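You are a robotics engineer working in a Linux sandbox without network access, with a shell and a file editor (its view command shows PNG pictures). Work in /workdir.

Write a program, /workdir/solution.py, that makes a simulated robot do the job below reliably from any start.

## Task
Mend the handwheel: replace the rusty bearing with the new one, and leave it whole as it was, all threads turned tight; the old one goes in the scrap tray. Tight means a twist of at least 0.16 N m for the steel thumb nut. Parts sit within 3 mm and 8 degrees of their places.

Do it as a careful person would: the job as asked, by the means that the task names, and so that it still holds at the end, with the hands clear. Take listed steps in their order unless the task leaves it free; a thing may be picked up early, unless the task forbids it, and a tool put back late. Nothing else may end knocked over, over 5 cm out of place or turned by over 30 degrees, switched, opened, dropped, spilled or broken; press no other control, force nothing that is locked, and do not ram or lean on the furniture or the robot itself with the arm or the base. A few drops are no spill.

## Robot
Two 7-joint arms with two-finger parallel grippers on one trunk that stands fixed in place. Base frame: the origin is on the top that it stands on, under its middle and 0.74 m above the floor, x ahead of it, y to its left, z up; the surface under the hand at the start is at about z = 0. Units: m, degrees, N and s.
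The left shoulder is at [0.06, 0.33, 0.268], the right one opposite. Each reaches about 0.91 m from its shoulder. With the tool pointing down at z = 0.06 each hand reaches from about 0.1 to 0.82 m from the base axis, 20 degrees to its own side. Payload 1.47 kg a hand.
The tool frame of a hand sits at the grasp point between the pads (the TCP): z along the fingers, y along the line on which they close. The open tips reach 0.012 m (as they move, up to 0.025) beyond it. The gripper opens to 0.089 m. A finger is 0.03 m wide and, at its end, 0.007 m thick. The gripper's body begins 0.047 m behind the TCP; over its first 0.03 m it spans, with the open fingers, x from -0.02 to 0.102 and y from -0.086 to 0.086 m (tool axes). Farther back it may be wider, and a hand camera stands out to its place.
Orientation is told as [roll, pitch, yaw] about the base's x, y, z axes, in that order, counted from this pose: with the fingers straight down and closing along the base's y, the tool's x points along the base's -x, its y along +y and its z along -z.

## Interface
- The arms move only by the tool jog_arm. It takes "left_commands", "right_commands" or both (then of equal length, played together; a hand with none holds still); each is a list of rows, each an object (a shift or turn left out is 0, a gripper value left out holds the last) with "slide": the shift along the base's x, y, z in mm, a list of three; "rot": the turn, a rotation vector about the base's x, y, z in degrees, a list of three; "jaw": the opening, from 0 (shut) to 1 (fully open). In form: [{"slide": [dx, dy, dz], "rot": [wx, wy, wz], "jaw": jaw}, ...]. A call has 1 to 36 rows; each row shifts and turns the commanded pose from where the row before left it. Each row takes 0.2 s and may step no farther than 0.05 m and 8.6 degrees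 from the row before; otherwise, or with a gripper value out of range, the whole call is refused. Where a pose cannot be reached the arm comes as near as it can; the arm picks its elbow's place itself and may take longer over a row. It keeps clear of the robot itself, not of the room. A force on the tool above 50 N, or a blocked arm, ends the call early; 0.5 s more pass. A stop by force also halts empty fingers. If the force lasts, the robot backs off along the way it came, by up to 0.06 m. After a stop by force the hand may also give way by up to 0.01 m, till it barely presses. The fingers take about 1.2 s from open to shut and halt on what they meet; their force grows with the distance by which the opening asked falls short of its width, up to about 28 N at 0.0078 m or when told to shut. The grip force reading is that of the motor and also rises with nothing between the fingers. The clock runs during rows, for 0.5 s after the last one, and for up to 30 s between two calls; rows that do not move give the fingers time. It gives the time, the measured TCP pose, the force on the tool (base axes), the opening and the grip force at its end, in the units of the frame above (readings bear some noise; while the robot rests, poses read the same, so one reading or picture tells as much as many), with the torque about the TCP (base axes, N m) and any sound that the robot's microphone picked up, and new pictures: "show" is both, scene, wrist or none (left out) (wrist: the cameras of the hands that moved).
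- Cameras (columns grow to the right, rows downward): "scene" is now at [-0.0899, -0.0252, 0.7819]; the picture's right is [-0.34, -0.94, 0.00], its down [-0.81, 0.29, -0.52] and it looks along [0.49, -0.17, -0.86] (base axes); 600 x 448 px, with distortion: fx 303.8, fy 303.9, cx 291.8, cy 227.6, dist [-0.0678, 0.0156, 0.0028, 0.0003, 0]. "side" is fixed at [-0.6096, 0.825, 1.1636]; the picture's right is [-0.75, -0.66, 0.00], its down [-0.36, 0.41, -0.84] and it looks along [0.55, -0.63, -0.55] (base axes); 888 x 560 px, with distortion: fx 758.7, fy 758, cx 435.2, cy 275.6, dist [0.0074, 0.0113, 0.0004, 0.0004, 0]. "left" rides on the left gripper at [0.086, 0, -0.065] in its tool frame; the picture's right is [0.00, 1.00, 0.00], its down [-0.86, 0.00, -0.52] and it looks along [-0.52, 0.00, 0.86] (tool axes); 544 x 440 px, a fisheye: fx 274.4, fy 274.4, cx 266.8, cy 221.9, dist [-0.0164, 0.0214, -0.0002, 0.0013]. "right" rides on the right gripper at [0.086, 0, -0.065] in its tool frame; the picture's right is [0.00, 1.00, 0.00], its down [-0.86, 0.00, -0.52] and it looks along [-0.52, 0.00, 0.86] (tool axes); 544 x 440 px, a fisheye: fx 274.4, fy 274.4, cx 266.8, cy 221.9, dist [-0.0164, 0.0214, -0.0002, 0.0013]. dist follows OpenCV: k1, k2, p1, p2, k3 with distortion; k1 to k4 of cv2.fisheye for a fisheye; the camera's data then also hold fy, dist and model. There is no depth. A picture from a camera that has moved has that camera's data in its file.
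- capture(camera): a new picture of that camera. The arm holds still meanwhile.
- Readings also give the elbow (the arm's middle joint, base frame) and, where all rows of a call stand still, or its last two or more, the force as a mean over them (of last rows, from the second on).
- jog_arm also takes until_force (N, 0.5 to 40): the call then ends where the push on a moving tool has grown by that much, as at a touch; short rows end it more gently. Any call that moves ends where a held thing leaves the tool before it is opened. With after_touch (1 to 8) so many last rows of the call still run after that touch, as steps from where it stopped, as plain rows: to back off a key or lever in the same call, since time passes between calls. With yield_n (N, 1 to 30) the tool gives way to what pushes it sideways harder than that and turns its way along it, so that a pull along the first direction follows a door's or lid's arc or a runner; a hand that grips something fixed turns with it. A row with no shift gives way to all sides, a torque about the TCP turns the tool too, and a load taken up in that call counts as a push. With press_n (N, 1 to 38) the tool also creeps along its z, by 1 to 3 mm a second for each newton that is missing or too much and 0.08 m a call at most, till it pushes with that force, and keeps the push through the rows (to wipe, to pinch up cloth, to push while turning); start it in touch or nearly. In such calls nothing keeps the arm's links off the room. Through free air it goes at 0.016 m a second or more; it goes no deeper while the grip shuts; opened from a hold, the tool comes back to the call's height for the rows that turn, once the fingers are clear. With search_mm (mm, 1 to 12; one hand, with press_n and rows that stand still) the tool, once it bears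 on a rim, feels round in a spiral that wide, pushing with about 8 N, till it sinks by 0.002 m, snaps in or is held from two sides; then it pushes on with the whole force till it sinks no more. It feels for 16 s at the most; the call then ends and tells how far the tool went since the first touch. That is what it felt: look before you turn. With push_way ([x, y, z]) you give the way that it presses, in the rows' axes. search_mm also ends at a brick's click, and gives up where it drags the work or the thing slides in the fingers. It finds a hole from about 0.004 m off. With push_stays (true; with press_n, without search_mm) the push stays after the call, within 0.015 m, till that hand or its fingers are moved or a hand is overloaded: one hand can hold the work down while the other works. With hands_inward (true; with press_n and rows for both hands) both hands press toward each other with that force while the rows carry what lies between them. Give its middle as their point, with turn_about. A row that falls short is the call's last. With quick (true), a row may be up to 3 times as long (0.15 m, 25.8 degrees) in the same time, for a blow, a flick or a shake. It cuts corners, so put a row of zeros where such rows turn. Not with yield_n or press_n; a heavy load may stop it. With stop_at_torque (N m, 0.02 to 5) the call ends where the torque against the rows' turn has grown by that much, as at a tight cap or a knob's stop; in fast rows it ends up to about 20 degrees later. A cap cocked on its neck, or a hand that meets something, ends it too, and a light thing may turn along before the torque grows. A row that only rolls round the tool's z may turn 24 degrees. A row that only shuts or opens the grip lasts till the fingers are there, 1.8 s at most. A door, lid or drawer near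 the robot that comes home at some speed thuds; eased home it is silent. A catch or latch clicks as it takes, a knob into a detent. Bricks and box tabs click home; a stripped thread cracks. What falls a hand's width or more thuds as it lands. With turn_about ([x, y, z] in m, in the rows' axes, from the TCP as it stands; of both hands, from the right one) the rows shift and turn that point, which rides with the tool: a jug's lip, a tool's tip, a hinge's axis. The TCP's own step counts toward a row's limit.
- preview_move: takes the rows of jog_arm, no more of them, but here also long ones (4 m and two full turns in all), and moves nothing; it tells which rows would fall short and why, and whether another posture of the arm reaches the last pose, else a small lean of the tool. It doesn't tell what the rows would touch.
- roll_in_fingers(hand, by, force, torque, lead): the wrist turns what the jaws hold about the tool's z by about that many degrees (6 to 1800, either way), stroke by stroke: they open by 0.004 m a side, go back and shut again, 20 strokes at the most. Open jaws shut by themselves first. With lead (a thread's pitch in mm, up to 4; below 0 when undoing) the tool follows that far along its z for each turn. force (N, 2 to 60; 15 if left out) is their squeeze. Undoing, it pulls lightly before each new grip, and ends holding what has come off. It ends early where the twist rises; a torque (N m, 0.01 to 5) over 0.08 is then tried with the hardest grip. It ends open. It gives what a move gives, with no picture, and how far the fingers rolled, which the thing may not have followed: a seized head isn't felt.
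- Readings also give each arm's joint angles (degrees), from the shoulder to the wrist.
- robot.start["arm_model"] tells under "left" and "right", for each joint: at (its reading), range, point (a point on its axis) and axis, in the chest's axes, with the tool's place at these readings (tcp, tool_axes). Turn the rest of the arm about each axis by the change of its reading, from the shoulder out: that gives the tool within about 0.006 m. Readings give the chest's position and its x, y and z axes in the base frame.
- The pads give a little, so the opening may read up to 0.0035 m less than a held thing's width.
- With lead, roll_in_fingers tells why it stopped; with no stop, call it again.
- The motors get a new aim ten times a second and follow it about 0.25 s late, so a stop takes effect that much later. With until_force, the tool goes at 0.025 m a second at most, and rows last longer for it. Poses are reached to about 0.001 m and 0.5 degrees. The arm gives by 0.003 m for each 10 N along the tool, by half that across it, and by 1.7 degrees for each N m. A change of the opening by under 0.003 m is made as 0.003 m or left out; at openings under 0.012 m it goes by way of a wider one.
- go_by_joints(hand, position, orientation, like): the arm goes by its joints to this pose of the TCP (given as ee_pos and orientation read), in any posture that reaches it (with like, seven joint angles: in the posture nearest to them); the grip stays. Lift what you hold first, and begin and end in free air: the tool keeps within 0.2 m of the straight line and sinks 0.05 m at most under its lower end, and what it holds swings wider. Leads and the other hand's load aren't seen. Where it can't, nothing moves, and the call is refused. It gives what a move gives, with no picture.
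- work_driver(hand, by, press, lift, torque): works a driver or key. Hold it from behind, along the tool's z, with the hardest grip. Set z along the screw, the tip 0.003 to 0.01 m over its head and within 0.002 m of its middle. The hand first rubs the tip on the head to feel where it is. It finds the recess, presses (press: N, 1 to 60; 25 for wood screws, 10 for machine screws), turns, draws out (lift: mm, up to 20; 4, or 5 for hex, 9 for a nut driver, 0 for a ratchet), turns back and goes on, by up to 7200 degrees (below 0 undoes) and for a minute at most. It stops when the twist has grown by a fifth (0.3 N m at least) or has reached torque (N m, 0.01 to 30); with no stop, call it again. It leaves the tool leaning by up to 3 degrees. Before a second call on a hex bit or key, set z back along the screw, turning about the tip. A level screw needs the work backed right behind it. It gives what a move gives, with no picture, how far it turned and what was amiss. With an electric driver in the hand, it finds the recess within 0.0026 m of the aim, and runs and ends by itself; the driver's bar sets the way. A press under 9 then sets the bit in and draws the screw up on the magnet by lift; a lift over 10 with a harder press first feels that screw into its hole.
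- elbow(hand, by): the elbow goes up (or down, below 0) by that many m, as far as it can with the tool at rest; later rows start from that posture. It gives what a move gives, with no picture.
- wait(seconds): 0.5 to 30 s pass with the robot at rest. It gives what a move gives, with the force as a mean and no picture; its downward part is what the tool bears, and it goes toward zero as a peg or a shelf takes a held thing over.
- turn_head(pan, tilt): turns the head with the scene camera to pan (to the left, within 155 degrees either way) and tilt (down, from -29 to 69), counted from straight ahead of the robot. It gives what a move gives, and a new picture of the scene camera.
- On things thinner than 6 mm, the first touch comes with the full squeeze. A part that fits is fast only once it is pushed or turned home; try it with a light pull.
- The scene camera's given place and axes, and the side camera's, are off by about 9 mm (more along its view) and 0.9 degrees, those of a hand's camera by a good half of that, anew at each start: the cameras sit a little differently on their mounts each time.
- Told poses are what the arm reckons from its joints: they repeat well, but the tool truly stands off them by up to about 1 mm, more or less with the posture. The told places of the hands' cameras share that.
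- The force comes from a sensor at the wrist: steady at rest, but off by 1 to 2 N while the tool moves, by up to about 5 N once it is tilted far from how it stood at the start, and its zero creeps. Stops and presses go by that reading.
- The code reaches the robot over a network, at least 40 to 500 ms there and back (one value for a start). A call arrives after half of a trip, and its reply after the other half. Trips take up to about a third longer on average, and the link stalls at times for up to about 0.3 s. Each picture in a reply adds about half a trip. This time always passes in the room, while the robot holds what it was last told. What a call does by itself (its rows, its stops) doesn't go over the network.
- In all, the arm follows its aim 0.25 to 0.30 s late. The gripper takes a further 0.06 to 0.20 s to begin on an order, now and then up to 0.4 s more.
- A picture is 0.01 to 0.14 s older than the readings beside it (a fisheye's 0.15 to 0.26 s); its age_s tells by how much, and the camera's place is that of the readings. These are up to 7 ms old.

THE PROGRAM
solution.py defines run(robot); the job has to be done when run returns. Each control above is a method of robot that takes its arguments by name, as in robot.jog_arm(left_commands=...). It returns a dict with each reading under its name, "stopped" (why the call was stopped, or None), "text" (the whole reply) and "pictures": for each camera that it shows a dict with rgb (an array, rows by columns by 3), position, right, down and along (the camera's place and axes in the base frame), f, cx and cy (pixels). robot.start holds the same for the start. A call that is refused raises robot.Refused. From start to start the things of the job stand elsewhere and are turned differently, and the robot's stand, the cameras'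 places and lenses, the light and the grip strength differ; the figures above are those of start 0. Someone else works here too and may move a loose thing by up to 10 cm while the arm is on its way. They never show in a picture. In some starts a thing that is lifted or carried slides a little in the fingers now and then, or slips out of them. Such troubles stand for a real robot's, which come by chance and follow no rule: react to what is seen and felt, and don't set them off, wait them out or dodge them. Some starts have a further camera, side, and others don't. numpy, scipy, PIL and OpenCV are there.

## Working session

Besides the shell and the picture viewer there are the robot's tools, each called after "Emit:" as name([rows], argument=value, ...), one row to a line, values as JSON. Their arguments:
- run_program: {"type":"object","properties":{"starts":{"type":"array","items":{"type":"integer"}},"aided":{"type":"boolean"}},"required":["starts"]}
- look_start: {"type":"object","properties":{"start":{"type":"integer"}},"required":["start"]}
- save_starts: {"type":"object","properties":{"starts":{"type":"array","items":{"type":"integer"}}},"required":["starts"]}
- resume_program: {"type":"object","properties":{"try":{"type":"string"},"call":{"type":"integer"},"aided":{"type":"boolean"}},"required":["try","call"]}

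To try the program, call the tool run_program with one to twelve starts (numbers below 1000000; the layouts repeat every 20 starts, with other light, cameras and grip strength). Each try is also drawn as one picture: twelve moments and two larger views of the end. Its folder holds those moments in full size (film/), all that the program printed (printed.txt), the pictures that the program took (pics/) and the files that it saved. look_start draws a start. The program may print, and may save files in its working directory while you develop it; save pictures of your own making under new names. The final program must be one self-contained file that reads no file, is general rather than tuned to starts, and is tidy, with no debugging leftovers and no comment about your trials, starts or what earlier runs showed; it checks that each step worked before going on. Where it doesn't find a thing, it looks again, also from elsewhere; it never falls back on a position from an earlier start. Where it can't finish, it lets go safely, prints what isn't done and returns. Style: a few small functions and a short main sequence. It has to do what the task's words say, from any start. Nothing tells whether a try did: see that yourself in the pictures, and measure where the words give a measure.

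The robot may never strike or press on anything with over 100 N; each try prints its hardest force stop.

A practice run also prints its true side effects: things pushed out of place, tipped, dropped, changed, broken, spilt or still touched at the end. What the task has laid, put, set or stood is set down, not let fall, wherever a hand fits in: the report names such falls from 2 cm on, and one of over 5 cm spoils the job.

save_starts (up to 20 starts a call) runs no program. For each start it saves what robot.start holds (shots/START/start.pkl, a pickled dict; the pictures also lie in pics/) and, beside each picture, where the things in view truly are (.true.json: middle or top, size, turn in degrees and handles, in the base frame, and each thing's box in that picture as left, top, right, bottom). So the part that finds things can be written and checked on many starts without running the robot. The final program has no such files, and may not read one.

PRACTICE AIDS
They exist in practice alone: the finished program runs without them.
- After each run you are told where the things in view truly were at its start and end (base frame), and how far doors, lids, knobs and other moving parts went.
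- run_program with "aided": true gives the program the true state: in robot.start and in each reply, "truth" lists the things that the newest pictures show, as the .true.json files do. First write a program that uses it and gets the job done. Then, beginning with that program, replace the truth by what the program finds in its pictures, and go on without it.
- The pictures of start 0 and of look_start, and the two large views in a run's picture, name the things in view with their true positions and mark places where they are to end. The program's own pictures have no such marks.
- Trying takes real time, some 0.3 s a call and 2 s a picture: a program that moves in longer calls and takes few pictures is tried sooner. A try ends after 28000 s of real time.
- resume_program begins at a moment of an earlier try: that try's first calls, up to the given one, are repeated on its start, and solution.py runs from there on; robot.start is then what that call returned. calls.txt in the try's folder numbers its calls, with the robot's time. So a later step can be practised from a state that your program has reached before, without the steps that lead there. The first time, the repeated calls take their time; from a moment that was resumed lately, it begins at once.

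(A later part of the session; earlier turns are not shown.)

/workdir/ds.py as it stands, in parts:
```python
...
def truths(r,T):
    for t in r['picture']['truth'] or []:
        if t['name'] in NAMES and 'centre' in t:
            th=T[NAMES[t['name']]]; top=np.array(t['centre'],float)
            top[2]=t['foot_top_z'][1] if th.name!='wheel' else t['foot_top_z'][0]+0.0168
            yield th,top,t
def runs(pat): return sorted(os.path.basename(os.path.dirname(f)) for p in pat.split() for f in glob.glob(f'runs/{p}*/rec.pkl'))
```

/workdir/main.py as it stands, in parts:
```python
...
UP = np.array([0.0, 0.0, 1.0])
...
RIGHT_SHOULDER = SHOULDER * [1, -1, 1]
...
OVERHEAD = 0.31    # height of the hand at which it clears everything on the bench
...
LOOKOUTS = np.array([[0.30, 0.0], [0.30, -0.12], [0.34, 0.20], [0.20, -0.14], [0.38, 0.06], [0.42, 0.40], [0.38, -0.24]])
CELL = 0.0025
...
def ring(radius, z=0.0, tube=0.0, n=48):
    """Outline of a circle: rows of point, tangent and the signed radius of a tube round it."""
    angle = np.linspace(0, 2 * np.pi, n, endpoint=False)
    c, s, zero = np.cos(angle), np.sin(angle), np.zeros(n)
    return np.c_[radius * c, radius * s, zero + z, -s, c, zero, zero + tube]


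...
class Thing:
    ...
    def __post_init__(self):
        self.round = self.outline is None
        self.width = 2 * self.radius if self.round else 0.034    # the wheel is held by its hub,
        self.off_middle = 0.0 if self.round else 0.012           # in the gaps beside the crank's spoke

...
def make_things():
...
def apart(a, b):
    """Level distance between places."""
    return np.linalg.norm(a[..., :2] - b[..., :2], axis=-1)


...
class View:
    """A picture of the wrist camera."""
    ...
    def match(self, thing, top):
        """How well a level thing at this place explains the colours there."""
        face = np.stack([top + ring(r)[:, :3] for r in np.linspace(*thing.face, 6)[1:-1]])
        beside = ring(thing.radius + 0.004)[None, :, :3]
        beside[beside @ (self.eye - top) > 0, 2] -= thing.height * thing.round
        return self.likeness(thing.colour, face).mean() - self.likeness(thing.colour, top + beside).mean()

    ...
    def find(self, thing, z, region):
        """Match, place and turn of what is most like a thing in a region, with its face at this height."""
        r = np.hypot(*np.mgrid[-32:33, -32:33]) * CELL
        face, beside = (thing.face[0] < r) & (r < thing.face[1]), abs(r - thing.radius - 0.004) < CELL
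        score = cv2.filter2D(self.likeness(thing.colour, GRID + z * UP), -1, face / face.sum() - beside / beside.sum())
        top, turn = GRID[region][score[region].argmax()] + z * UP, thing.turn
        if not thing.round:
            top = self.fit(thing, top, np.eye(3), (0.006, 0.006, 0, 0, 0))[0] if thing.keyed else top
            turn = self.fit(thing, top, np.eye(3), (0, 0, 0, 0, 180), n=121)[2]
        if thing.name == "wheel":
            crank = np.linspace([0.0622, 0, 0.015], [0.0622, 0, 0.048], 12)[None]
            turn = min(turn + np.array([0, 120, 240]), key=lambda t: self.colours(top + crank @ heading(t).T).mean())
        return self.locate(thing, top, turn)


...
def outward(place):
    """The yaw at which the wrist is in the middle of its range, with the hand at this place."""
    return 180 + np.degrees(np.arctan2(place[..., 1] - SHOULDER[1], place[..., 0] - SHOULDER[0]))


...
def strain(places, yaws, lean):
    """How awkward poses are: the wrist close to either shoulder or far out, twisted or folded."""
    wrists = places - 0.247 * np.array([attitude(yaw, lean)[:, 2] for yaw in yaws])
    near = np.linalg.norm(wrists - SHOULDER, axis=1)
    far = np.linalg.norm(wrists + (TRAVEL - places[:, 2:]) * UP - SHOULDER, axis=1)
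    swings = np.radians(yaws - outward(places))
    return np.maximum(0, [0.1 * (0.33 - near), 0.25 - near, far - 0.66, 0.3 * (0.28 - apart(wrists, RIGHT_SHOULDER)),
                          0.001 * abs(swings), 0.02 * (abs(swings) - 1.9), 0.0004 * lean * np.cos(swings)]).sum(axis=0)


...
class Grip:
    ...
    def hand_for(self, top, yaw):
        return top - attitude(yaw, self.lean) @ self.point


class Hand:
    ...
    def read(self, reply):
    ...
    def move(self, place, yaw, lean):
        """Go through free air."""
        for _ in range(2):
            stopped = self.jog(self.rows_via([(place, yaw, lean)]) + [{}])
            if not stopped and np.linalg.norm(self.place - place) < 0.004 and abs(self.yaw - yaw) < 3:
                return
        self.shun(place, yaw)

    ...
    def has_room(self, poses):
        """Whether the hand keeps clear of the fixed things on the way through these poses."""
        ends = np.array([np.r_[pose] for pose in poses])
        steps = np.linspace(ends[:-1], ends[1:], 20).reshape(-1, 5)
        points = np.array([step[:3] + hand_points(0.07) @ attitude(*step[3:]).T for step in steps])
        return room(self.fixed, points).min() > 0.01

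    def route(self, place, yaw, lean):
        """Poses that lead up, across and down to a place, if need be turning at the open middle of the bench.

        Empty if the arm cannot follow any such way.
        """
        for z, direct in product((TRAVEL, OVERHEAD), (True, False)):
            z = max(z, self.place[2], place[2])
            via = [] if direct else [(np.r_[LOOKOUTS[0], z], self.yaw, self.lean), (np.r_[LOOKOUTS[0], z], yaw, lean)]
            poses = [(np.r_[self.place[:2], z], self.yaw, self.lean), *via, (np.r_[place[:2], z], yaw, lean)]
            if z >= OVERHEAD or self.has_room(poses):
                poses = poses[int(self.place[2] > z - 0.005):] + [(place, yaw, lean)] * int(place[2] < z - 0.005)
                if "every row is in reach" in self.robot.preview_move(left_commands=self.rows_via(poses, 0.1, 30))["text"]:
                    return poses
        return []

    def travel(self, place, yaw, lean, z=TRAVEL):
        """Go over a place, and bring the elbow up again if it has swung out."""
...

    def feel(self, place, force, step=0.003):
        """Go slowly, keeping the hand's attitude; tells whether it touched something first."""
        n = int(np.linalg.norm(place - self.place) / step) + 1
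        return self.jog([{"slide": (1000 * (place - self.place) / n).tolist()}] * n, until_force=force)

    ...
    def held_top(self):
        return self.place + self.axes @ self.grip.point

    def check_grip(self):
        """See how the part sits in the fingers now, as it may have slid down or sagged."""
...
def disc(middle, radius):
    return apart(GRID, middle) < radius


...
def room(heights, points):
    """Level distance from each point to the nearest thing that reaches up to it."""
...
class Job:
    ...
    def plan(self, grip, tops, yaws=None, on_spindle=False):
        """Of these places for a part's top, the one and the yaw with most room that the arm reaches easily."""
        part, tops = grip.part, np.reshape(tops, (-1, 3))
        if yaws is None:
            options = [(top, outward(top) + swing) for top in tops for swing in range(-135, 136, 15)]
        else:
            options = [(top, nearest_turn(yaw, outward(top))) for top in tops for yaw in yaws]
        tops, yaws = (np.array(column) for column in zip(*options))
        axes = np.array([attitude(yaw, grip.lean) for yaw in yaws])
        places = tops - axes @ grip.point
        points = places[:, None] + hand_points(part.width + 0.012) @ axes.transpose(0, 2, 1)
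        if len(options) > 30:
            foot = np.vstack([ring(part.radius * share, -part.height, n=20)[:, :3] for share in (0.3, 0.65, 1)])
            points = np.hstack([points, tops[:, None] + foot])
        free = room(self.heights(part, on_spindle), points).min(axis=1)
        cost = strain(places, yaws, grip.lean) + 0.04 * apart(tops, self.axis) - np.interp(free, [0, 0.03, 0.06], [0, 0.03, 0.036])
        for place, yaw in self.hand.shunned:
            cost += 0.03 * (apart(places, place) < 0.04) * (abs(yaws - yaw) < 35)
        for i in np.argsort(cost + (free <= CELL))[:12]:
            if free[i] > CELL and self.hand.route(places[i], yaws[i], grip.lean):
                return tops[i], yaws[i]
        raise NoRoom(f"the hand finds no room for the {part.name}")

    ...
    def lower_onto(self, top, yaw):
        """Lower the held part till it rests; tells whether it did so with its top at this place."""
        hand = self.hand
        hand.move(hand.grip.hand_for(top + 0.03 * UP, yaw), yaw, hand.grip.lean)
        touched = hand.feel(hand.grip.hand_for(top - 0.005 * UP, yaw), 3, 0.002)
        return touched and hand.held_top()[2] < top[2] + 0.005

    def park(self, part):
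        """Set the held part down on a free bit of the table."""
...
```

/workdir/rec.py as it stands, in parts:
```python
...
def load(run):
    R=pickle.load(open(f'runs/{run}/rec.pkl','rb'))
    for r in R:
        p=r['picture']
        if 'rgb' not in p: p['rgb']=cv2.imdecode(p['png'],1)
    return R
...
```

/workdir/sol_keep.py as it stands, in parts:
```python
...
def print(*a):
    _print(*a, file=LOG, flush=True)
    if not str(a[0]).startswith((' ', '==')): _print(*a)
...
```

```bash
cd /workdir && cat dev.py lg.sh slips.py rec.py ds.py t11.py; ls runs | tail -30
```

```text
# ======== development hooks
import pickle, time, traceback
np.set_printoptions(precision=4, suppress=True, linewidth=250)
LOG = open('log.txt', 'w'); _print = print
def print(*a):
    _print(*a, file=LOG, flush=True)
    if not str(a[0]).startswith((' ', '==')): _print(*a)
REC = []; TRUTH = [None]; NAMES = {'nut':'steel thumb nut','washer':'brass washer','wheel':'red handwheel','dial':'graduated dial','collar':'black collar','tray':'scrap tray'}
def _tru(name, truth=None):
    for t in (truth if truth is not None else TRUTH[0]) or []:
        if t['name'] == NAMES.get(name, name) and 'centre' in t: return t
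def _ts(name, truth=None):
    t = _tru(name, truth); return 'TRUE %s yaw %s tilt %s z %s' % (t['centre'], t['yaw'], t['tilt'], t['foot_top_z']) if t else ''
class Spy:
    def __init__(s, robot): s.r = robot; s.start = robot.start; s.Refused = robot.Refused; s.n = 0
    def __getattr__(s, name):
        def call(**kw):
            r = getattr(s.r, name)(**kw); s.n += 1
            if name == 'capture':
                TRUTH[0] = r.get('truth'); r['pictures']['left']['truth'] = r.get('truth'); r['pictures']['left']['n'] = s.n
            elif name == 'preview_move':
                if 'every row' not in r['text']: print('  #%d preview %s' % (s.n, r['text'][:300].replace('\n', ' ')))
            else:
                rows = kw.get('left_commands', []); opt = ' '.join('%s=%s' % (k, v) for k, v in kw.items() if k not in ('left_commands', 'push_way', 'position', 'orientation', 'like', 'hand'))
                extra = [l for l in r['text'].split('\n') if not l.startswith(('t:', 'left_', 'right_', 'chest', 'head', 'truth', 'left joints', 'right joints'))]
                print('  #%d %.0fs %s%d %s%s p%s o%s F%s M%s g%.4f J%s %s' % (s.n, r['t'], name[:3], len(rows), opt, ''.join(' jaw%.3f' % (q['jaw'] * .089) for q in rows if 'jaw' in q), r['left_ee_pos'], r['left_orientation'], r['left_force'], r['left_moment'], r['left_finger_gap'], [round(q) for q in r['left_joint angles']], ' '.join(extra).replace('the force on the tool changed by as much as was asked', 'TOUCH').replace('; the commanded pose is now the measured one', '')[:260]))
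            return r
        return call
def _wrap(cls, name, after):
    f = getattr(cls, name)
    def g(self, *a, **k):
        return after(f, self, *a, **k)
    setattr(cls, name, g)
def _locate(f, v, thing, top, turn):
    r = f(v, thing, top, turn); print(' LOCATE', thing.name, '#%d' % v.picture['n'], top, '->', r[1], '%.1f m%.2f' % (r[2], r[0]), _ts(thing.name, v.picture['truth']))
    REC.append(dict(kind='locate', name=thing.name, picture=v.picture, mount=v.mount, top=top, turn=turn, result=r)); return r
def _inhand(h, g, before):
    t = _tru(g.part.name)
    if not t: return ''
    mid = before[0] + attitude(0, before[1]).T @ [0, 0, -g.part.height / 2 if g.part.round else 0.0172]
    d = ((t['centre'] - h.place) @ h.axes - mid) * 1000
    return 'OFF %s%s' % (d.round(1), ' BIG' if np.linalg.norm(d) > 2 or t['tilt'] > 2 else '')
def _check(f, h):
    g = h.grip; before = (g.point.copy(), g.lean); v = f(h); ft = (FIT[0][0] - h.place) @ h.axes
    print(' GRIP', g.part.name, '#%d' % v.picture['n'], 'point', (before[0] * 1000).round(1), 'fit', (ft * 1000).round(1), round(FIT[0][1], 1), 'SLID' if np.linalg.norm(before[0] - g.point) > 0.002 else '', 'lean %.1f -> %.1f' % (before[1], g.lean), 'm%.2f' % v.match(g.part, h.held_top()), 'top', h.held_top(), _ts(g.part.name), _inhand(h, g, before))
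    REC.append(dict(kind='grip', name=g.part.name, picture=v.picture, mount=v.mount, place=h.place, axes=h.axes, before=before, after=(g.point.copy(), g.lean))); return v
def _plan(f, j, grip, tops, *a, **k):
    t = time.time(); r = f(j, grip, tops, *a, **k); print(' PLAN', grip.part.name, r[0], 'yaw %.0f swing %.0f' % (r[1], r[1] - outward(r[0])), '%.1fs' % (time.time() - t)); return r
def _say(f, j, *a, **k):
    print('==', f.__name__, *[getattr(x, 'name', '') for x in a]); return f(j, *a, **k)
def _look(f, h):
    v = f(h); REC.append(dict(kind='look', picture=v.picture, mount=v.mount, place=h.place, yaw=h.yaw, lean=h.lean)); return v
FIT = [None]
def _fit(f, v, *a, **k):
    FIT[0] = f(v, *a, **k); return FIT[0]
_wrap(View, 'fit', _fit); _wrap(View, 'locate', _locate); _wrap(Hand, 'check_grip', _check); _wrap(Job, 'plan', _plan); _wrap(Hand, 'look', _look)
for _n in ('search', 'survey', 'reach', 'lift', 'park', 'scrap', 'mount', 'unscrew', 'start_nut', 'tighten', 'recover', 'finish', 'inspect', 'fetch_from_under_wheel'): _wrap(Job, _n, _say)
def _onsp(f, j, part):
    r = f(j, part); print(' ONSPINDLE', part.name, r, part.top, round(float(part.turn - part.first_turn), 1), _ts(part.name)); return r
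_wrap(Job, 'on_spindle', _onsp)
_calibrate = calibrate
def calibrate(*a):
    r = _calibrate(*a); print(' CAL', r[0][:3] * 1000, np.degrees(r[0][3:6]), r[0][6], r[1], r[2], _ts('nut')); return r
_run = run
def run(robot):
    try: _run(Spy(robot))
    finally:
        for r in REC:
            p = r['picture']
            if 'rgb' in p: p['png'] = cv2.imencode('.png', p.pop('rgb'))[1]
        pickle.dump(REC, open('rec.pkl', 'wb'))
#!/bin/bash
# lg.sh run from-pattern nlines
grep -A${3:-30} ${4:+-B$4} -m${5:-1} -e "$2" runs/$1/log.txt | sed 's/ J\[[^]]*\]//; s/stopped in row \([0-9]*\) (left hand): /S\1 /; s/; the commanded pose now lies.*//; s/until_force/uf/' | cut -c1-${W:-200}
import sys,re,glob
for f in sorted(glob.glob(f'runs/{sys.argv[1]}_*/log.txt')):
    L=open(f).read().split('\n'); ctx=''
    for i,l in enumerate(L):
        if l.startswith('=='): ctx=l[3:]
        if 'slipped out' in l:
            m=re.search(r'p(\[.*?\]) o(\[.*?\])',L[i-1]); t=next((re.search(r'TRUE.*',x).group(0) for x in L[i:i+30] if 'LOCATE' in x and 'TRUE' in x),'')
            print(f[5:-8],ctx,L[i-1].split()[0],m.group(1),m.group(2),re.search(r'row \d+|$',L[i-1]).group(0),'of',L[i-1].split()[2],'->',t)
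        if 'BIG' in l or 'SLID' in l:
            print('    ',f[9:-8],re.sub(r' top .*yaw \S+| z \[.*?\]','',l).replace('  ',' ')[:150])
import pickle,cv2,numpy as np
def load(run):
    R=pickle.load(open(f'runs/{run}/rec.pkl','rb'))
    for r in R:
        p=r['picture']
        if 'rgb' not in p: p['rgb']=cv2.imdecode(p['png'],1)
    return R
def pic(R,n):
    return next(r for r in R if r['picture']['n']==n)
def tile(ims,cols,out='v/a.png'):
    ims=list(ims)
    while len(ims)%cols: ims.append(np.zeros_like(ims[0]))
    cv2.imwrite(out,np.vstack([np.hstack(ims[i:i+cols]) for i in range(0,len(ims),cols)])[...,::-1])
# dataset of looks with truth
from rec import *
from main import *
import glob,os
NAMES={'steel thumb nut':'nut','brass washer':'washer','red handwheel':'wheel','graduated dial':'dial','black collar':'collar','scrap tray':'tray','rusty bearing':'rusty bearing','new bearing':'new bearing'}
def looks(runs):
    for run in runs:
        R=load(run); mount=[r for r in R if r['kind']=='look'][-1]['mount']
        for r in R:
            if r['kind']=='look': r['mount']=mount; r['run']=run; yield r
def truths(r,T):
    for t in r['picture']['truth'] or []:
        if t['name'] in NAMES and 'centre' in t:
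            th=T[NAMES[t['name']]]; top=np.array(t['centre'],float)
            top[2]=t['foot_top_z'][1] if th.name!='wheel' else t['foot_top_z'][0]+0.0168
            yield th,top,t
def runs(pat): return sorted(os.path.basename(os.path.dirname(f)) for p in pat.split() for f in glob.glob(f'runs/{p}*/rec.pkl'))
# match at the true places, for things flat on the table and in the clear part of the picture
from ds import *
import sys
T={t.name:t for t in make_things()}; C={}
for r in looks(runs(sys.argv[1])):
    v=View(r['picture'],r['mount'])
    for th,top,t in truths(r,T):
        if t['foot_top_z'][0]>0.01 or t['tilt']>3: continue
        px=project(r['picture'],r['mount'],top)
        if not(60<px[0]<484 and 30<px[1]<260): continue
        C.setdefault(th.name,[]).append((v.match(th,top),r['run'],r['picture']['n'],px))
np.set_printoptions(precision=2,suppress=True,linewidth=200)
for k,v in C.items():
    m=np.array([q[0] for q in v]); print(k,len(m),np.percentile(m,[0,1,2,5,10,25,50]))
pickle.dump(C,open('v/match.pkl','wb'))
013_start8
013_start9
014_start1
014_start13
014_start14
014_start15
014_start17
014_start19
014_start20
014_start22
014_start23
014_start25
014_start4
014_start7
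015_start1
015_start17
015_start23
016_start1
017_start12
017_start15
017_start16
017_start17
017_start23
017_start25
017_start26
017_start28
017_start29
017_start30
017_start31
017_start32
```

```bash
cd /workdir && grep -n "==\|PLAN\|Stopped\|Trying\|preview" runs/017_start12/log.txt | cut -c1-200 | tail -60; ls /workdir /workdir/runs/017_start12
```

```text
23:== search new bearing
28: PLAN rusty bearing [ 0.3001 -0.168   0.044 ] yaw 41 swing -75 8.6s
31:== search tray
33:== unscrew nut
34:== reach nut
36: PLAN nut [0.1319 0.0206 0.145 ] yaw -7 swing -110 1.0s
89:== lift nut
92:== park nut
93: PLAN nut [ 0.28   -0.03    0.0175] yaw 121 swing 0 1.6s
101:== reach washer 
103: PLAN washer [0.1319 0.0206 0.127 ] yaw 178 swing 75 0.4s
110:== lift washer
113:== park washer
114: PLAN washer [0.28  0.09  0.005] yaw 118 swing -15 1.7s
121:== reach wheel 
123: PLAN wheel [0.1319 0.0206 0.1128] yaw -0 swing -103 0.4s
129:== lift wheel
132:== park wheel
133: PLAN wheel [0.3    0.29   0.0168] yaw 66 swing -105 1.7s
138: PLAN wheel [ 0.28   -0.03    0.0168] yaw 121 swing 0 1.4s
144: PLAN wheel [0.2    0.15   0.0168] yaw 23 swing -105 1.9s
152:== reach dial 
154: PLAN dial [0.1319 0.0206 0.096 ] yaw 178 swing 75 0.4s
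161:== lift dial
164:== park dial
165: PLAN dial [ 0.16 -0.11  0.02] yaw 58 swing -45 1.3s
172:== reach collar 
174: PLAN collar [0.1319 0.0206 0.076 ] yaw 178 swing 75 0.4s
180:== lift collar
183:== park collar
184: PLAN collar [0.32  0.13  0.012] yaw 22 swing -120 1.8s
192:== reach rusty bearing 
194: PLAN rusty bearing [0.1319 0.0206 0.064 ] yaw -2 swing -105 0.4s
200:== lift rusty bearing
203:== scrap rusty bearing
204: PLAN rusty bearing [ 0.3028 -0.1701  0.018 ] yaw 161 swing 45 0.9s
212:== search tray
214:== search rusty bearing  
216:== reach new bearing 
218: PLAN new bearing [ 0.0366 -0.1736  0.014 ] yaw 147 swing 60 0.9s
228:== lift new bearing
230:== mount new bearing
231: PLAN new bearing [0.1319 0.0206 0.064 ] yaw -2 swing -105 0.9s
243:== reach collar 
245: PLAN collar [0.3203 0.1289 0.012 ] yaw 22 swing -120 0.5s
255:== lift collar
257:== mount collar
258: PLAN collar [0.1319 0.0206 0.076 ] yaw 178 swing 75 0.6s
268:== reach dial 
270: PLAN dial [ 0.1602 -0.1103  0.02  ] yaw 58 swing -45 1.0s
280:== lift dial
282:== mount dial
283: PLAN dial [0.1319 0.0206 0.096 ] yaw 179 swing 76 0.5s
295:== reach wheel 
297:  #278 preview left hand would fall short: row 8 (row 8: the arm would meet the robot's body; short by 0.048 m and 0.0 degrees; another posture of the arm reaches the last pose)
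298:  #279 preview left hand would fall short: row 12 (row 12: the arm would meet the robot's body; short by 0.021 m and 0.0 degrees; another posture of the arm reaches the last pose)
299:  #280 preview left hand would fall short: row 10 (row 10: the arm would meet the robot's body; short by 0.039 m and 0.0 degrees; another posture of the arm reaches the last pose)
300:  #281 preview left hand would fall short: row 14 (row 14: the arm would meet the robot's body; short by 0.034 m and 0.0 degrees; another posture of the arm reaches the last pose)
301:Stopped: the hand finds no room round the wheel. Not done: put on the wheel, put on the washer, start the nut, tighten the nut, inspect the handwheel.
302:== finish
/workdir:
body.py
cam.py
col.py
dev.py
ds.py
ik.py
kin.py
lg.sh
lib0.py
lib1.py
main.py
main_v013.py
mont.py
pics
pr.sh
rec.py
runs
shots
slips.py
sol_keep.py
solution.py
start0
t1.py
t10.py
t11.py
t12.py
t13.py
t14.py
t15.py
t16.py
t2.py
t3.py
t4.py
t5.py
t6.py
t7.py
t8.py
t9.py
v
vis.py

/workdir/runs/017_start12:
calls.txt
film
film.png
log.txt
pics
printed.txt
rec.pkl
solution.py
```

```bash
cd /workdir && sed -n 216,302p runs/017_start12/log.txt | sed 's/ F\[[^]]*\] M\[[^]]*\]//' | cut -c1-190; sed -n 128,150p runs/017_start12/log.txt | cut -c1-250
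```

```text
== reach new bearing 
  #201 430s jog1  jaw0.058 p[0.2952, -0.1679, 0.2101] o[0.0, 29.7, 160.9] g0.0580 J[32, 8, 41, 119, -43, 44, 82] 
 PLAN new bearing [ 0.0366 -0.1736  0.014 ] yaw 147 swing 60 0.9s
  #204 435s jog10  p[0.0288, -0.1682, 0.2098] o[0.0, 30.2, 147.2] g0.0580 J[21, 16, 89, 123, -54, 62, 105] 
  #205 436s elb0 by=0.2 p[0.0288, -0.1681, 0.2098] o[0.0, 30.2, 147.1] g0.0580 J[20, 16, 89, 123, -54, 62, 104] left hand out of reach, approached as far as the arm can: row 1
 LOCATE new bearing #206 [ 0.0366 -0.1736  0.014 ] -> [ 0.0373 -0.1736  0.014 ] 0.0 m1.00 TRUE [0.037, -0.175, 0.007] yaw -126.0 tilt 0 z [0.0, 0.014]
  #207 439s jog6  p[0.0289, -0.1687, 0.0681] o[-0.1, 30.2, 147.6] g0.0580 J[46, 32, 61, 126, -76, 58, 124] 
 LOCATE new bearing #208 [ 0.0373 -0.1736  0.014 ] -> [ 0.0368 -0.1743  0.014 ] 0.0 m1.00 TRUE [0.037, -0.175, 0.007] yaw -126.0 tilt 0 z [0.0, 0.014]
  #209 441s jog2  p[0.0295, -0.1695, 0.0477] o[0.2, 29.8, 147.3] g0.0580 J[48, 35, 58, 126, -80, 57, 126] 
  #210 443s jog3 until_force=5 p[0.0287, -0.1696, 0.0342] o[0.2, 29.8, 147.3] g0.0580 J[50, 36, 56, 125, -82, 56, 128] 
  #211 444s jog3 until_force=4 p[0.0289, -0.1697, 0.0275] o[0.2, 29.8, 147.2] g0.0580 J[50, 38, 55, 125, -83, 56, 129] 
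  #212 446s jog1  jaw0.000 p[0.0286, -0.1689, 0.0282] o[0.1, 29.8, 147.2] g0.0420 J[50, 37, 56, 125, -83, 56, 129] 
== lift new bearing
  #213 449s jog8  p[0.0288, -0.1689, 0.2098] o[0.2, 29.8, 147.2] g0.0420 J[20, 15, 88, 123, -52, 60, 103] 
== mount new bearing
 PLAN new bearing [0.1319 0.0206 0.064 ] yaw -2 swing -105 0.9s
  #216 452s jog5  p[0.0287, -0.169, 0.3105] o[-0.3, 29.9, 147.2] g0.0420 J[6, 17, 107, 112, -48, 75, 96] 
  #217 458s jog20  p[0.141, 0.0209, 0.3105] o[-0.2, 29.9, -2.2] g0.0420 J[-10, 94, 130, 122, -42, 110, -52] 
  #218 460s jog5  p[0.1419, 0.0202, 0.2098] o[0.1, 29.8, -1.7] g0.0420 J[-21, 99, 116, 134, -50, 101, -59] 
  #219 461s elb0 by=0.2 p[0.1421, 0.0204, 0.2096] o[0.1, 29.8, -1.8] g0.0420 J[-40, 57, 112, 138, -22, 76, -88] 
 GRIP new bearing #220 point [ 1.4  0.  17.2] fit [ 0.2  0.  18.6] 0.0  lean 29.8 -> 29.8 m0.83 top [0.1327 0.0207 0.1936] TRUE [0.132, 0.021, 0.188] yaw 85.0 tilt 0 z [0.181, 0.195] OFF [0.
  #221 463s jog2  p[0.1408, 0.0205, 0.1806] o[0.1, 29.8, -1.9] g0.0420 J[-39, 56, 108, 140, -25, 72, -89] 
 GRIP new bearing #222 point [ 0.2  0.  18.6] fit [ 0.3 -0.  18.9] 0.0  lean 29.8 -> 29.8 m0.83 top [0.1311 0.0209 0.1643] TRUE [0.13, 0.021, 0.159] yaw 85.0 tilt 0 z [0.152, 0.166] OFF [ 1.
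  #223 465s jog2  p[0.1417, 0.0203, 0.1738] o[0.1, 29.8, -1.9] g0.0420 J[-39, 56, 106, 141, -25, 71, -90] 
  #224 473s jog33 until_force=7 p[0.1419, 0.0197, 0.0782] o[0.1, 29.8, -1.9] g0.0420 J[-32, 55, 89, 145, -35, 58, -92] stopped in row 33 (left hand): TOUCH; the commanded pose now lies on th
  #225 475s jog1  jaw0.054 p[0.1419, 0.0197, 0.0781] o[0.1, 29.8, -1.9] g0.0544 J[-32, 55, 89, 145, -35, 58, -92] 
  #226 477s jog6  p[0.1417, 0.0204, 0.21] o[0.0, 29.7, -1.8] g0.0544 J[-40, 57, 112, 138, -23, 76, -88] 
== reach collar 
  #227 478s jog1  jaw0.046 p[0.1417, 0.0203, 0.2102] o[0.0, 29.7, -1.8] g0.0464 J[-40, 57, 112, 138, -22, 76, -88] 
 PLAN collar [0.3203 0.1289 0.012 ] yaw 22 swing -120 0.5s
  #230 482s jog8  p[0.3207, 0.1286, 0.2103] o[-0.1, 0.1, 22.3] g0.0464 J[-71, 56, 123, 142, -45, 81, -80] 
  #231 484s elb0 by=0.2 p[0.3202, 0.1281, 0.2099] o[-0.1, 0.1, 22.3] g0.0464 J[-132, 27, 171, 145, -5, 61, -116] left hand out of reach, approached as far as the arm can: row 1
 LOCATE collar #232 [0.3203 0.1289 0.012 ] -> [0.3202 0.1294 0.012 ] -155.9 m1.00 TRUE [0.32, 0.129, 0.006] yaw 114.0 tilt 0 z [0.0, 0.012]
  #233 487s jog6  p[0.3208, 0.1306, 0.0674] o[0.0, -0.3, 22.3] g0.0464 J[-110, 11, 146, 157, -12, 32, -112] 
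 LOCATE collar #234 [0.3202 0.1294 0.012 ] -> [0.3203 0.1294 0.012 ] -155.9 m1.00 TRUE [0.32, 0.129, 0.006] yaw 114.0 tilt 0 z [0.0, 0.012]
  #235 489s jog2  p[0.32, 0.1288, 0.0484] o[0.1, 0.2, 22.3] g0.0464 J[-107, 6, 144, 157, -7, 28, -115] 
  #236 491s jog4 until_force=5 p[0.3202, 0.1302, 0.032] o[0.1, 0.2, 22.3] g0.0464 J[-105, 2, 142, 158, -2, 24, -118] 
  #237 492s jog2 until_force=4 p[0.3201, 0.1292, 0.0264] o[0.1, 0.2, 22.3] g0.0464 J[-105, 0, 142, 158, 0, 22, -120] 
  #238 494s jog1  jaw0.000 p[0.32, 0.1293, 0.0264] o[0.1, 0.2, 22.3] g0.0299 J[-105, 0, 142, 158, 0, 22, -120] 
== lift collar
  #239 496s jog8  p[0.3203, 0.1295, 0.2094] o[-0.1, 0.1, 22.3] g0.0299 J[-113, 30, 154, 145, -14, 63, -108] 
== mount collar
 PLAN collar [0.1319 0.0206 0.076 ] yaw 178 swing 75 0.6s
  #242 503s jog21  p[0.1321, 0.0212, 0.2093] o[0.0, 0.3, 178.2] g0.0299 J[-75, 33, 154, 147, -15, 64, 89] 
  #243 504s elb0 by=0.2 p[0.1322, 0.021, 0.2099] o[0.0, 0.3, 178.1] g0.0299 J[-84, 31, 163, 147, -10, 63, 84] left hand out of reach, approached as far as the arm can: row 1
 GRIP collar #244 point [-0.3 -0.  14.4] fit [-0.3  0.  13.9] 0.0  lean 0.2 -> 0.2 m0.54 top [0.1319 0.021  0.196 ] TRUE [0.132, 0.021, 0.19] yaw -90.0 tilt 0 z [0.184, 0.196] OFF [ 0.1  0. 
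  #245 506s jog3  p[0.1323, 0.0207, 0.1754] o[0.0, 0.3, 178.1] g0.0299 J[-78, 29, 156, 151, -14, 57, 87] 
 GRIP collar #246 point [-0.3  0.  13.9] fit [-0.3  0.  14.2] 0.0  lean 0.2 -> 0.2 m0.49 top [0.132  0.0207 0.1612] TRUE [0.133, 0.021, 0.155] yaw -90.0 tilt 0 z [0.149, 0.161] OFF [ 0.9 -0.
  #247 508s jog2  p[0.1321, 0.0206, 0.1705] o[0.0, 0.3, 178.1] g0.0299 J[-76, 29, 154, 152, -16, 56, 88] 
  #248 515s jog29 until_force=7 p[0.1323, 0.0204, 0.0902] o[0.0, 0.3, 178.1] g0.0299 J[-72, 18, 147, 158, -16, 38, 87] stopped in row 29 (left hand): TOUCH; the commanded pose now lies on th
  #249 517s jog1  jaw0.042 p[0.1323, 0.0204, 0.0902] o[0.0, 0.3, 178.1] g0.0420 J[-72, 18, 147, 158, -16, 38, 87] 
  #250 519s jog5  p[0.1319, 0.0206, 0.2099] o[0.1, -0.2, 178.2] g0.0420 J[-74, 33, 153, 147, -15, 64, 89] 
== reach dial 
  #251 520s jog1  jaw0.074 p[0.132, 0.0205, 0.2098] o[0.0, -0.2, 178.2] g0.0740 J[-74, 33, 153, 147, -15, 64, 89] 
 PLAN dial [ 0.1602 -0.1103  0.02  ] yaw 58 swing -45 1.0s
  #254 526s jog17  p[0.161, -0.1109, 0.2097] o[0.2, 0.1, 57.7] g0.0740 J[-40, 4, 118, 122, -4, 60, -42] 
  #255 527s elb0 by=0.2 p[0.1609, -0.1108, 0.2096] o[0.2, 0.1, 57.8] g0.0740 J[-40, 4, 118, 122, -4, 60, -42] left hand out of reach, approached as far as the arm can: row 1
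 LOCATE dial #256 [ 0.1602 -0.1103  0.02  ] -> [ 0.1605 -0.1095  0.02  ] -120.8 m1.00 TRUE [0.16, -0.111, 0.01] yaw 149.0 tilt 0 z [0.0, 0.02]
  #257 530s jog6  p[0.1605, -0.1087, 0.0652] o[0.2, 0.0, 57.7] g0.0740 J[-50, -20, 128, 131, 25, 39, -63] 
 LOCATE dial #258 [ 0.1605 -0.1095  0.02  ] -> [ 0.1601 -0.1095  0.02  ] -120.8 m1.00 TRUE [0.16, -0.111, 0.01] yaw 149.0 tilt 0 z [0.0, 0.02]
  #259 532s jog2  p[0.1606, -0.1104, 0.0537] o[-0.3, -0.2, 57.7] g0.0740 J[-52, -22, 129, 131, 27, 38, -65] 
  #260 534s jog5 until_force=5 p[0.1595, -0.1091, 0.0306] o[-0.2, -0.2, 57.8] g0.0740 J[-54, -25, 133, 131, 32, 35, -68] 
  #261 536s jog2 until_force=4 p[0.1604, -0.1094, 0.0261] o[-0.3, -0.2, 57.7] g0.0740 J[-55, -26, 134, 131, 33, 35, -68] 
  #262 538s jog1  jaw0.000 p[0.1604, -0.1095, 0.0264] o[-0.3, -0.2, 57.8] g0.0580 J[-55, -26, 134, 131, 33, 35, -68] 
== lift dial
  #263 540s jog8  p[0.1603, -0.1092, 0.2089] o[0.1, 0.2, 57.8] g0.0580 J[-36, 6, 115, 123, -6, 60, -40] 
== mount dial
 PLAN dial [0.1319 0.0206 0.096 ] yaw 179 swing 76 0.5s
  #266 546s jog17  p[0.1315, 0.0206, 0.2111] o[-0.1, -0.1, 178.3] g0.0580 J[-72, 33, 152, 146, -16, 64, 90] 
  #267 547s elb0 by=0.2 p[0.1312, 0.0204, 0.2102] o[-0.2, -0.1, 178.8] g0.0580 J[-82, 31, 161, 147, -10, 63, 85] left hand out of reach, approached as far as the arm can: row 1
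 GRIP dial #268 point [0.2 0.  6.4] fit [0.2 0.  6.4] 0.0  lean -0.2 -> -0.2 m0.97 top [0.1314 0.0204 0.2038] TRUE [0.133, 0.02, 0.194] yaw -90.0 tilt 0 z [0.184, 0.204] OFF [ 1.6  0.4 -0.2]
  #269 549s jog3  p[0.1314, 0.0205, 0.1767] o[0.2, -0.6, 178.3] g0.0580 J[-75, 30, 153, 151, -15, 57, 88] 
 GRIP dial #270 point [0.2 0.  6.4] fit [0.2 0.  6.1] 0.0  lean -0.2 -> -0.2 m0.99 top [0.1315 0.0205 0.1706] TRUE [0.133, 0.02, 0.161] yaw -90.0 tilt 1 z [0.15, 0.171] OFF [ 1.5  0.4 -0.7]
  #271 551s jog2  p[0.1324, 0.0206, 0.171] o[0.2, -0.1, 178.8] g0.0580 J[-75, 29, 153, 152, -15, 56, 88] 
  #272 556s jog25 until_force=7 p[0.1311, 0.0202, 0.1189] o[0.2, -0.1, 178.8] g0.0580 J[-73, 23, 149, 156, -16, 45, 88] stopped in row 19 (left hand): TOUCH; the commanded pose now lies on t
  #273 569s jog3 press_n=8 search_mm=4 p[0.1308, 0.0205, 0.1019] o[0.2, 0.5, 178.0] g0.0580 J[-70, 20, 146, 157, -18, 41, 89] the left tool went since the first touch: [-0.0002, 0.0004, -0.0
  #274 571s jog2 until_force=7 p[0.1309, 0.0202, 0.1018] o[0.2, 0.5, 178.0] g0.0580 J[-70, 20, 146, 157, -18, 41, 89] stopped in row 2 (left hand): TOUCH; the commanded pose now lies on the 
  #275 572s jog1  jaw0.070 p[0.1309, 0.0203, 0.1017] o[0.2, 0.5, 178.0] g0.0704 J[-70, 20, 146, 157, -18, 41, 89] 
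  #276 574s jog5  p[0.1307, 0.0207, 0.2103] o[0.0, 0.5, 178.0] g0.0704 J[-71, 34, 152, 147, -17, 64, 91] 
== reach wheel 
  #277 576s jog1  jaw0.050 p[0.1306, 0.0206, 0.2102] o[0.0, 0.5, 178.0] g0.0496 J[-71, 34, 152, 147, -17, 64, 91] 
  #278 preview left hand would fall short: row 8 (row 8: the arm would meet the robot's body; short by 0.048 m and 0.0 degrees; another posture of the arm reaches the last pose)
  #279 preview left hand would fall short: row 12 (row 12: the arm would meet the robot's body; short by 0.021 m and 0.0 degrees; another posture of the arm reaches the last pose)
  #280 preview left hand would fall short: row 10 (row 10: the arm would meet the robot's body; short by 0.039 m and 0.0 degrees; another posture of the arm reaches the last pose)
  #281 preview left hand would fall short: row 14 (row 14: the arm would meet the robot's body; short by 0.034 m and 0.0 degrees; another posture of the arm reaches the last pose)
Stopped: the hand finds no room round the wheel. Not done: put on the wheel, put on the washer, start the nut, tighten the nut, inspect the handwheel.
== finish
  #118 253s jog1  jaw0.000 p[0.1439, 0.0204, 0.1268] o[-0.3, 0.1, -0.1] F[0.4, 0.4, 0.5] M[-0.05, 0.02, 0.02] g0.0340 J[84, -21, -10, 155, -5, 45, -102] 
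== lift wheel
  #119 256s jog11 until_force=12 p[0.1437, 0.0207, 0.1798] o[-0.3, 0.1, -0.1] F[-0.1, 0.3, -2.8] M[-0.04, -0.03, 0.01] g0.0340 J[84, -27, -9, 150, -5, 56, -101] 
  #120 257s jog3  p[0.1437, 0.0209, 0.2109] o[0.0, 0.0, -0.1] F[-0.2, 0.0, -2.8] M[0.0, -0.05, 0.02] g0.0340 J[84, -29, -8, 147, -4, 62, -101] 
== park wheel
 PLAN wheel [0.3    0.29   0.0168] yaw 66 swing -105 1.7s
  #123 262s jog12  p[0.3049, 0.3013, 0.2103] o[0.4, -0.2, 65.9] F[0.2, -0.1, -2.8] M[0.03, 0.01, 0.02] g0.0340 J[42, -53, -29, 156, -24, 75, -84] 
 GRIP wheel #124 point [12.  0. 14.] fit [12.   0.  14.7] -0.5  lean 0.1 -> 0.1 m0.48 top [0.2999 0.2905 0.1955] TRUE [0.3, 0.29, 0.214] yaw -24.0 tilt 1 z [0.178, 0.249] OFF [ 0.3 -0.1 -0.6]
  #125 265s jog6  p[0.305, 0.3005, 0.0615] o[-0.4, 0.3, 65.5] F[0.3, 0.2, -2.7] M[-0.01, 0.03, 0.02] g0.0340 J[41, -32, -45, 171, -36, 38, -83] 
  #126 269s jog18 until_force=3 p[0.305, 0.3003, 0.0373] o[-0.4, 0.3, 65.5] F[0.3, 0.2, -2.8] M[-0.01, 0.03, 0.03] g0.0340 J[43, -24, -48, 172, -37, 30, -83] stopped in row 15 (left hand): TOUCH; the commanded pose now lies on the row's line, as far 
 PLAN wheel [ 0.28   -0.03    0.0168] yaw 121 swing 0 1.4s
  #129 273s jog7  p[0.305, 0.3002, 0.2104] o[0.0, 0.4, 65.5] F[0.0, 0.0, -3.1] M[0.04, 0.01, 0.01] g0.0340 J[42, -54, -29, 156, -24, 75, -84] 
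  #130 276s jog12  p[0.274, -0.0197, 0.2102] o[0.0, 0.0, 121.0] F[0.1, 0.3, -2.8] M[-0.02, 0.04, 0.02] g0.0340 J[51, -10, 7, 131, 2, 59, -2] 
 GRIP wheel #131 point [12.   0.  14.7] fit [11.9 -0.  26.2] 1.5 SLID lean 0.1 -> 0.1 m0.71 top [ 0.2802 -0.0299  0.184 ] TRUE [0.28, -0.029, 0.202] yaw 31.0 tilt 2 z [0.165, 0.239] OFF [-0.9 -0.4 10.7] BIG
  #132 279s jog6  p[0.2739, -0.0192, 0.0734] o[-0.1, 0.0, 121.5] F[0.1, 0.1, -2.7] M[0.01, 0.03, 0.02] g0.0340 J[50, 4, 9, 141, -1, 35, 1] 
  #133 282s jog18 until_force=3 p[0.2741, -0.0195, 0.0592] o[-0.1, 0.0, 121.5] F[-0.3, 0.6, -2.6] M[-0.06, -0.03, 0.03] g0.0340 J[50, 6, 9, 141, -2, 32, 2] stopped in row 10 (left hand): TOUCH; the commanded pose now lies on the row's line, as far al
 PLAN wheel [0.2    0.15   0.0168] yaw 23 swing -105 1.9s
  #136 286s jog7  p[0.2741, -0.0192, 0.2096] o[0.0, 0.0, 121.5] F[0.0, 0.1, -2.8] M[0.01, 0.01, 0.02] g0.0340 J[49, -10, 9, 131, 2, 59, -2] 
  #137 290s jog14  p[0.2103, 0.1548, 0.2099] o[0.2, 0.2, 23.2] F[-0.2, 0.2, -3.1] M[-0.02, -0.05, 0.02] g0.0340 J[63, -52, -12, 159, -9, 72, -98] 
 GRIP wheel #138 point [11.9 -0.  26.2] fit [11.9 -0.  26.5] -0.7  lean 0.1 -> 0.1 m0.53 top [0.1992 0.1501 0.1834] TRUE [0.199, 0.15, 0.202] yaw -67.0 tilt 0 z [0.168, 0.236] OFF [ 0.3  0.  -1. ]
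  #139 293s jog6  p[0.2105, 0.1544, 0.0736] o[-0.1, 0.0, 22.7] F[-0.4, 0.2, -2.9] M[-0.01, -0.08, 0.02] g0.0340 J[61, -34, -16, 175, -14, 39, -99] 
  #140 297s jog18 until_force=3 p[0.2109, 0.1548, 0.0424] o[-0.1, 0.0, 22.7] F[0.0, 0.3, -2.9] M[-0.03, -0.01, 0.02] g0.0340 J[61, -25, -17, 176, -15, 28, -99] stopped in row 18 (left hand): TOUCH; the commanded pose now lies on the row's line, as fa
  #141 299s jog1  jaw0.046 p[0.2109, 0.1548, 0.0424] o[-0.1, 0.0, 22.7] F[0.2, 0.4, 0.3] M[-0.06, 0.03, 0.02] g0.0464 J[61, -25, -17, 176, -15, 28, -99] 
```

View /workdir/runs/017_start12/film.png

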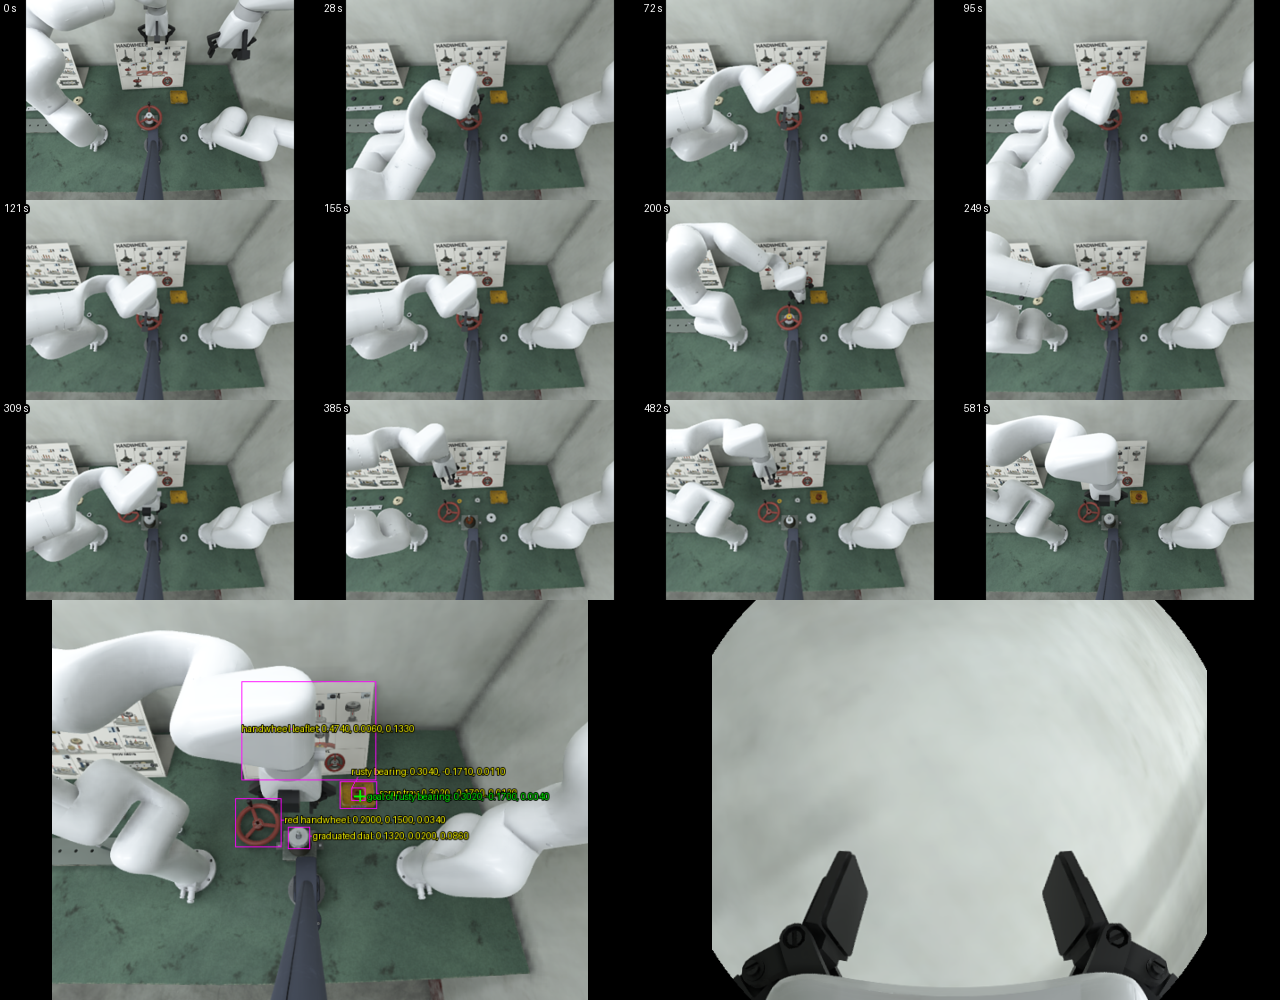

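```bash
cd /workdir && cp main.py main_v017.py && python - <<'EOF'
import re
s=open('main.py').read()
def rep(a,b,n=1):
    global s
    assert s.count(a)==n,(a,s.count(a))
    s=s.replace(a,b)
# 1 beside ring
rep("""        self.width = 2 * self.radius if self.round else 0.034    # the wheel is held by its hub,
""","""        self.beside = 1.08 * self.radius + 0.003                 # radius of a ring just outside it
        self.width = 2 * self.radius if self.round else 0.034    # the wheel is held by its hub,
""")
rep("beside = ring(thing.radius + 0.004)[None, :, :3]","beside = ring(thing.beside)[None, :, :3]")
rep("np.mgrid[-32:33, -32:33]","np.mgrid[-34:35, -34:35]")
rep("abs(r - thing.radius - 0.004) < CELL","abs(r - thing.beside) < CELL")
# 2 posture
rep('''    """How awkward poses are: the wrist close to either shoulder or far out, twisted or folded."""''',
    '''    """How awkward poses are: the wrist close to a shoulder, back by the mast or far out, twisted or folded."""''')
rep("""    return np.maximum(0, [0.1 * (0.33 - near), 0.25 - near, far - 0.66, 0.3 * (0.28 - apart(wrists, RIGHT_SHOULDER)),
                          0.001 * abs(swings), 0.02 * (abs(swings) - 1.9), 0.0004 * lean * np.cos(swings)]).sum(axis=0)
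""","""    return np.maximum(0, [0.1 * (0.33 - near), 0.25 - near, 0.3 * (0.28 - apart(wrists, RIGHT_SHOULDER)),
                          0.3 * (0.1 - wrists[:, 0]), far - 0.66, 0.001 * abs(swings), 0.02 * (abs(swings) - 1.9),
                          0.0004 * lean * np.cos(swings)]).sum(axis=0)
""")
rep('''        """Whether the hand keeps clear of the fixed things on the way through these poses."""''',
    '''        """Whether a way through these poses keeps clear of all that a higher one would clear."""''')
rep("return room(self.fixed, points).min() > 0.01","return room(self.fixed * (self.fixed < OVERHEAD), points).min() > 0.01")
rep("z = max(z, self.place[2], place[2])","z = max(z, place[2])")
rep("poses[int(self.place[2] > z - 0.005):]","poses[int(abs(self.place[2] - z) < 0.005):]")
rep('''    def feel(self, place, force, step=0.003):''','''    def unwind(self):
        """If the arm has twisted out of its usual posture, bring it back, high over the bench."""
        if abs(self.joints[2]) > 75:
            place, yaw = np.r_[LOOKOUTS[0], 0.4], outward(LOOKOUTS[0])
            self.travel(place, yaw, self.lean, OVERHEAD)
            self.move(place, yaw, self.lean)
            self.read(self.robot.go_by_joints(hand="left", position=place.tolist(), orientation=[0, self.lean, yaw],
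                                              like=[180 - yaw, 0, 0, 90, 0, 90, 0]))

    def feel(self, place, force, step=0.003):''')
rep("""        part, tops = grip.part, np.reshape(tops, (-1, 3))
""","""        self.hand.unwind()
        part, tops = grip.part, np.reshape(tops, (-1, 3))
""")
rep("for share in (0.3, 0.65, 1)])","for share in (0.1, 0.4, 0.7, 1)])")
rep("""        touched = hand.feel(hand.grip.hand_for(top - 0.005 * UP, yaw), 3, 0.002)
""","""        touched = hand.feel(hand.grip.hand_for(top - 0.005 * UP, yaw), 3, 0.002)
        if hand.held_top()[2] > top[2] + 0.003:
            hand.check_grip()
""")
open('main.py','w').write(s)
EOF
cat main.py dev.py > solution.py; python t11.py '017'
```

```text
tray 190 [0.21 0.58 0.61 0.63 0.73 0.84 0.95]
new bearing 142 [0.01 0.02 0.13 0.32 0.47 0.91 1.  ]
nut 159 [-0.    0.02  0.15  0.91  0.98  1.    1.  ]
washer 130 [-0.05 -0.03 -0.03  0.06  0.37  1.    1.  ]
wheel 58 [0.59 0.61 0.63 0.73 0.84 0.89 0.98]
rusty bearing 97 [-0.08 -0.07  0.55  0.82  0.87  0.91  0.95]
dial 93 [0.83 0.93 0.96 0.98 0.99 1.   1.  ]
collar 44 [0.8  0.81 0.81 0.82 0.89 0.97 0.99]
```

```bash
cd /workdir && cat > t17.py <<'EOF'
from ds import *
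import sys
T={t.name:t for t in make_things()}
for run in runs(sys.argv[1]):
    R=[r for r in load(run) if r['kind']=='look']
    v=View(R[0]['picture'],np.zeros(7)); w=T['wheel']
    m,top,turn=v.find(w,w.seat,disc(LOOKOUTS[0],0.45))
    t=[t for th,top_,t in truths(R[0],T) if th is w]
    print(run,round(m,2),top.round(3),round(turn%360),t[0]['centre'] if t else None)
EOF
python t17.py '014 017'
```

```text
014_start1 0.98 [ 0.235 -0.079  0.113] 359 [0.232, -0.08, 0.13]
014_start13 0.99 [ 0.282 -0.026  0.113] 0 [0.282, -0.03, 0.13]
014_start14 0.98 [0.126 0.02  0.113] 1 [0.132, 0.02, 0.13]
014_start15 0.94 [0.237 0.116 0.113] 359 [0.232, 0.12, 0.13]
014_start17 0.99 [0.284 0.068 0.113] 359 [0.282, 0.07, 0.13]
014_start19 0.99 [0.279 0.067 0.113] 360 [0.282, 0.07, 0.13]
014_start20 0.99 [ 0.281 -0.133  0.113] 0 [0.282, -0.13, 0.13]
014_start22 0.99 [0.272 0.067 0.113] 1 [0.282, 0.07, 0.13]
014_start23 0.87 [0.226 0.12  0.113] 359 [0.232, 0.12, 0.13]
014_start25 0.98 [ 0.23  -0.035  0.113] 0 [0.232, -0.03, 0.13]
014_start4 0.98 [0.232 0.119 0.113] 359 [0.232, 0.12, 0.13]
014_start7 0.89 [0.229 0.114 0.113] 359 [0.232, 0.12, 0.13]
017_start12 0.98 [0.135 0.02  0.113] 360 [0.132, 0.02, 0.13]
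017_start15 0.88 [0.236 0.116 0.113] 359 [0.232, 0.12, 0.13]
017_start16 0.99 [0.277 0.071 0.113] 359 [0.282, 0.07, 0.13]
017_start17 0.99 [0.284 0.069 0.113] 359 [0.282, 0.07, 0.13]
017_start23 0.86 [0.226 0.121 0.113] 360 [0.232, 0.12, 0.13]
017_start25 0.98 [ 0.231 -0.035  0.113] 0 [0.232, -0.03, 0.13]
017_start26 0.88 [0.287 0.06  0.113] 0 [0.282, 0.07, 0.13]
017_start28 0.94 [0.279 0.062 0.113] 1 [0.282, 0.07, 0.13]
017_start29 0.99 [0.28  0.073 0.113] 2 [0.282, 0.07, 0.13]
017_start30 0.82 [0.279 0.066 0.113] 359 [0.282, 0.07, 0.13]
017_start31 0.77 [0.184 0.078 0.113] 355 [0.182, 0.07, 0.13]
017_start32 0.99 [0.133 0.016 0.113] 1 [0.132, 0.02, 0.13]
```

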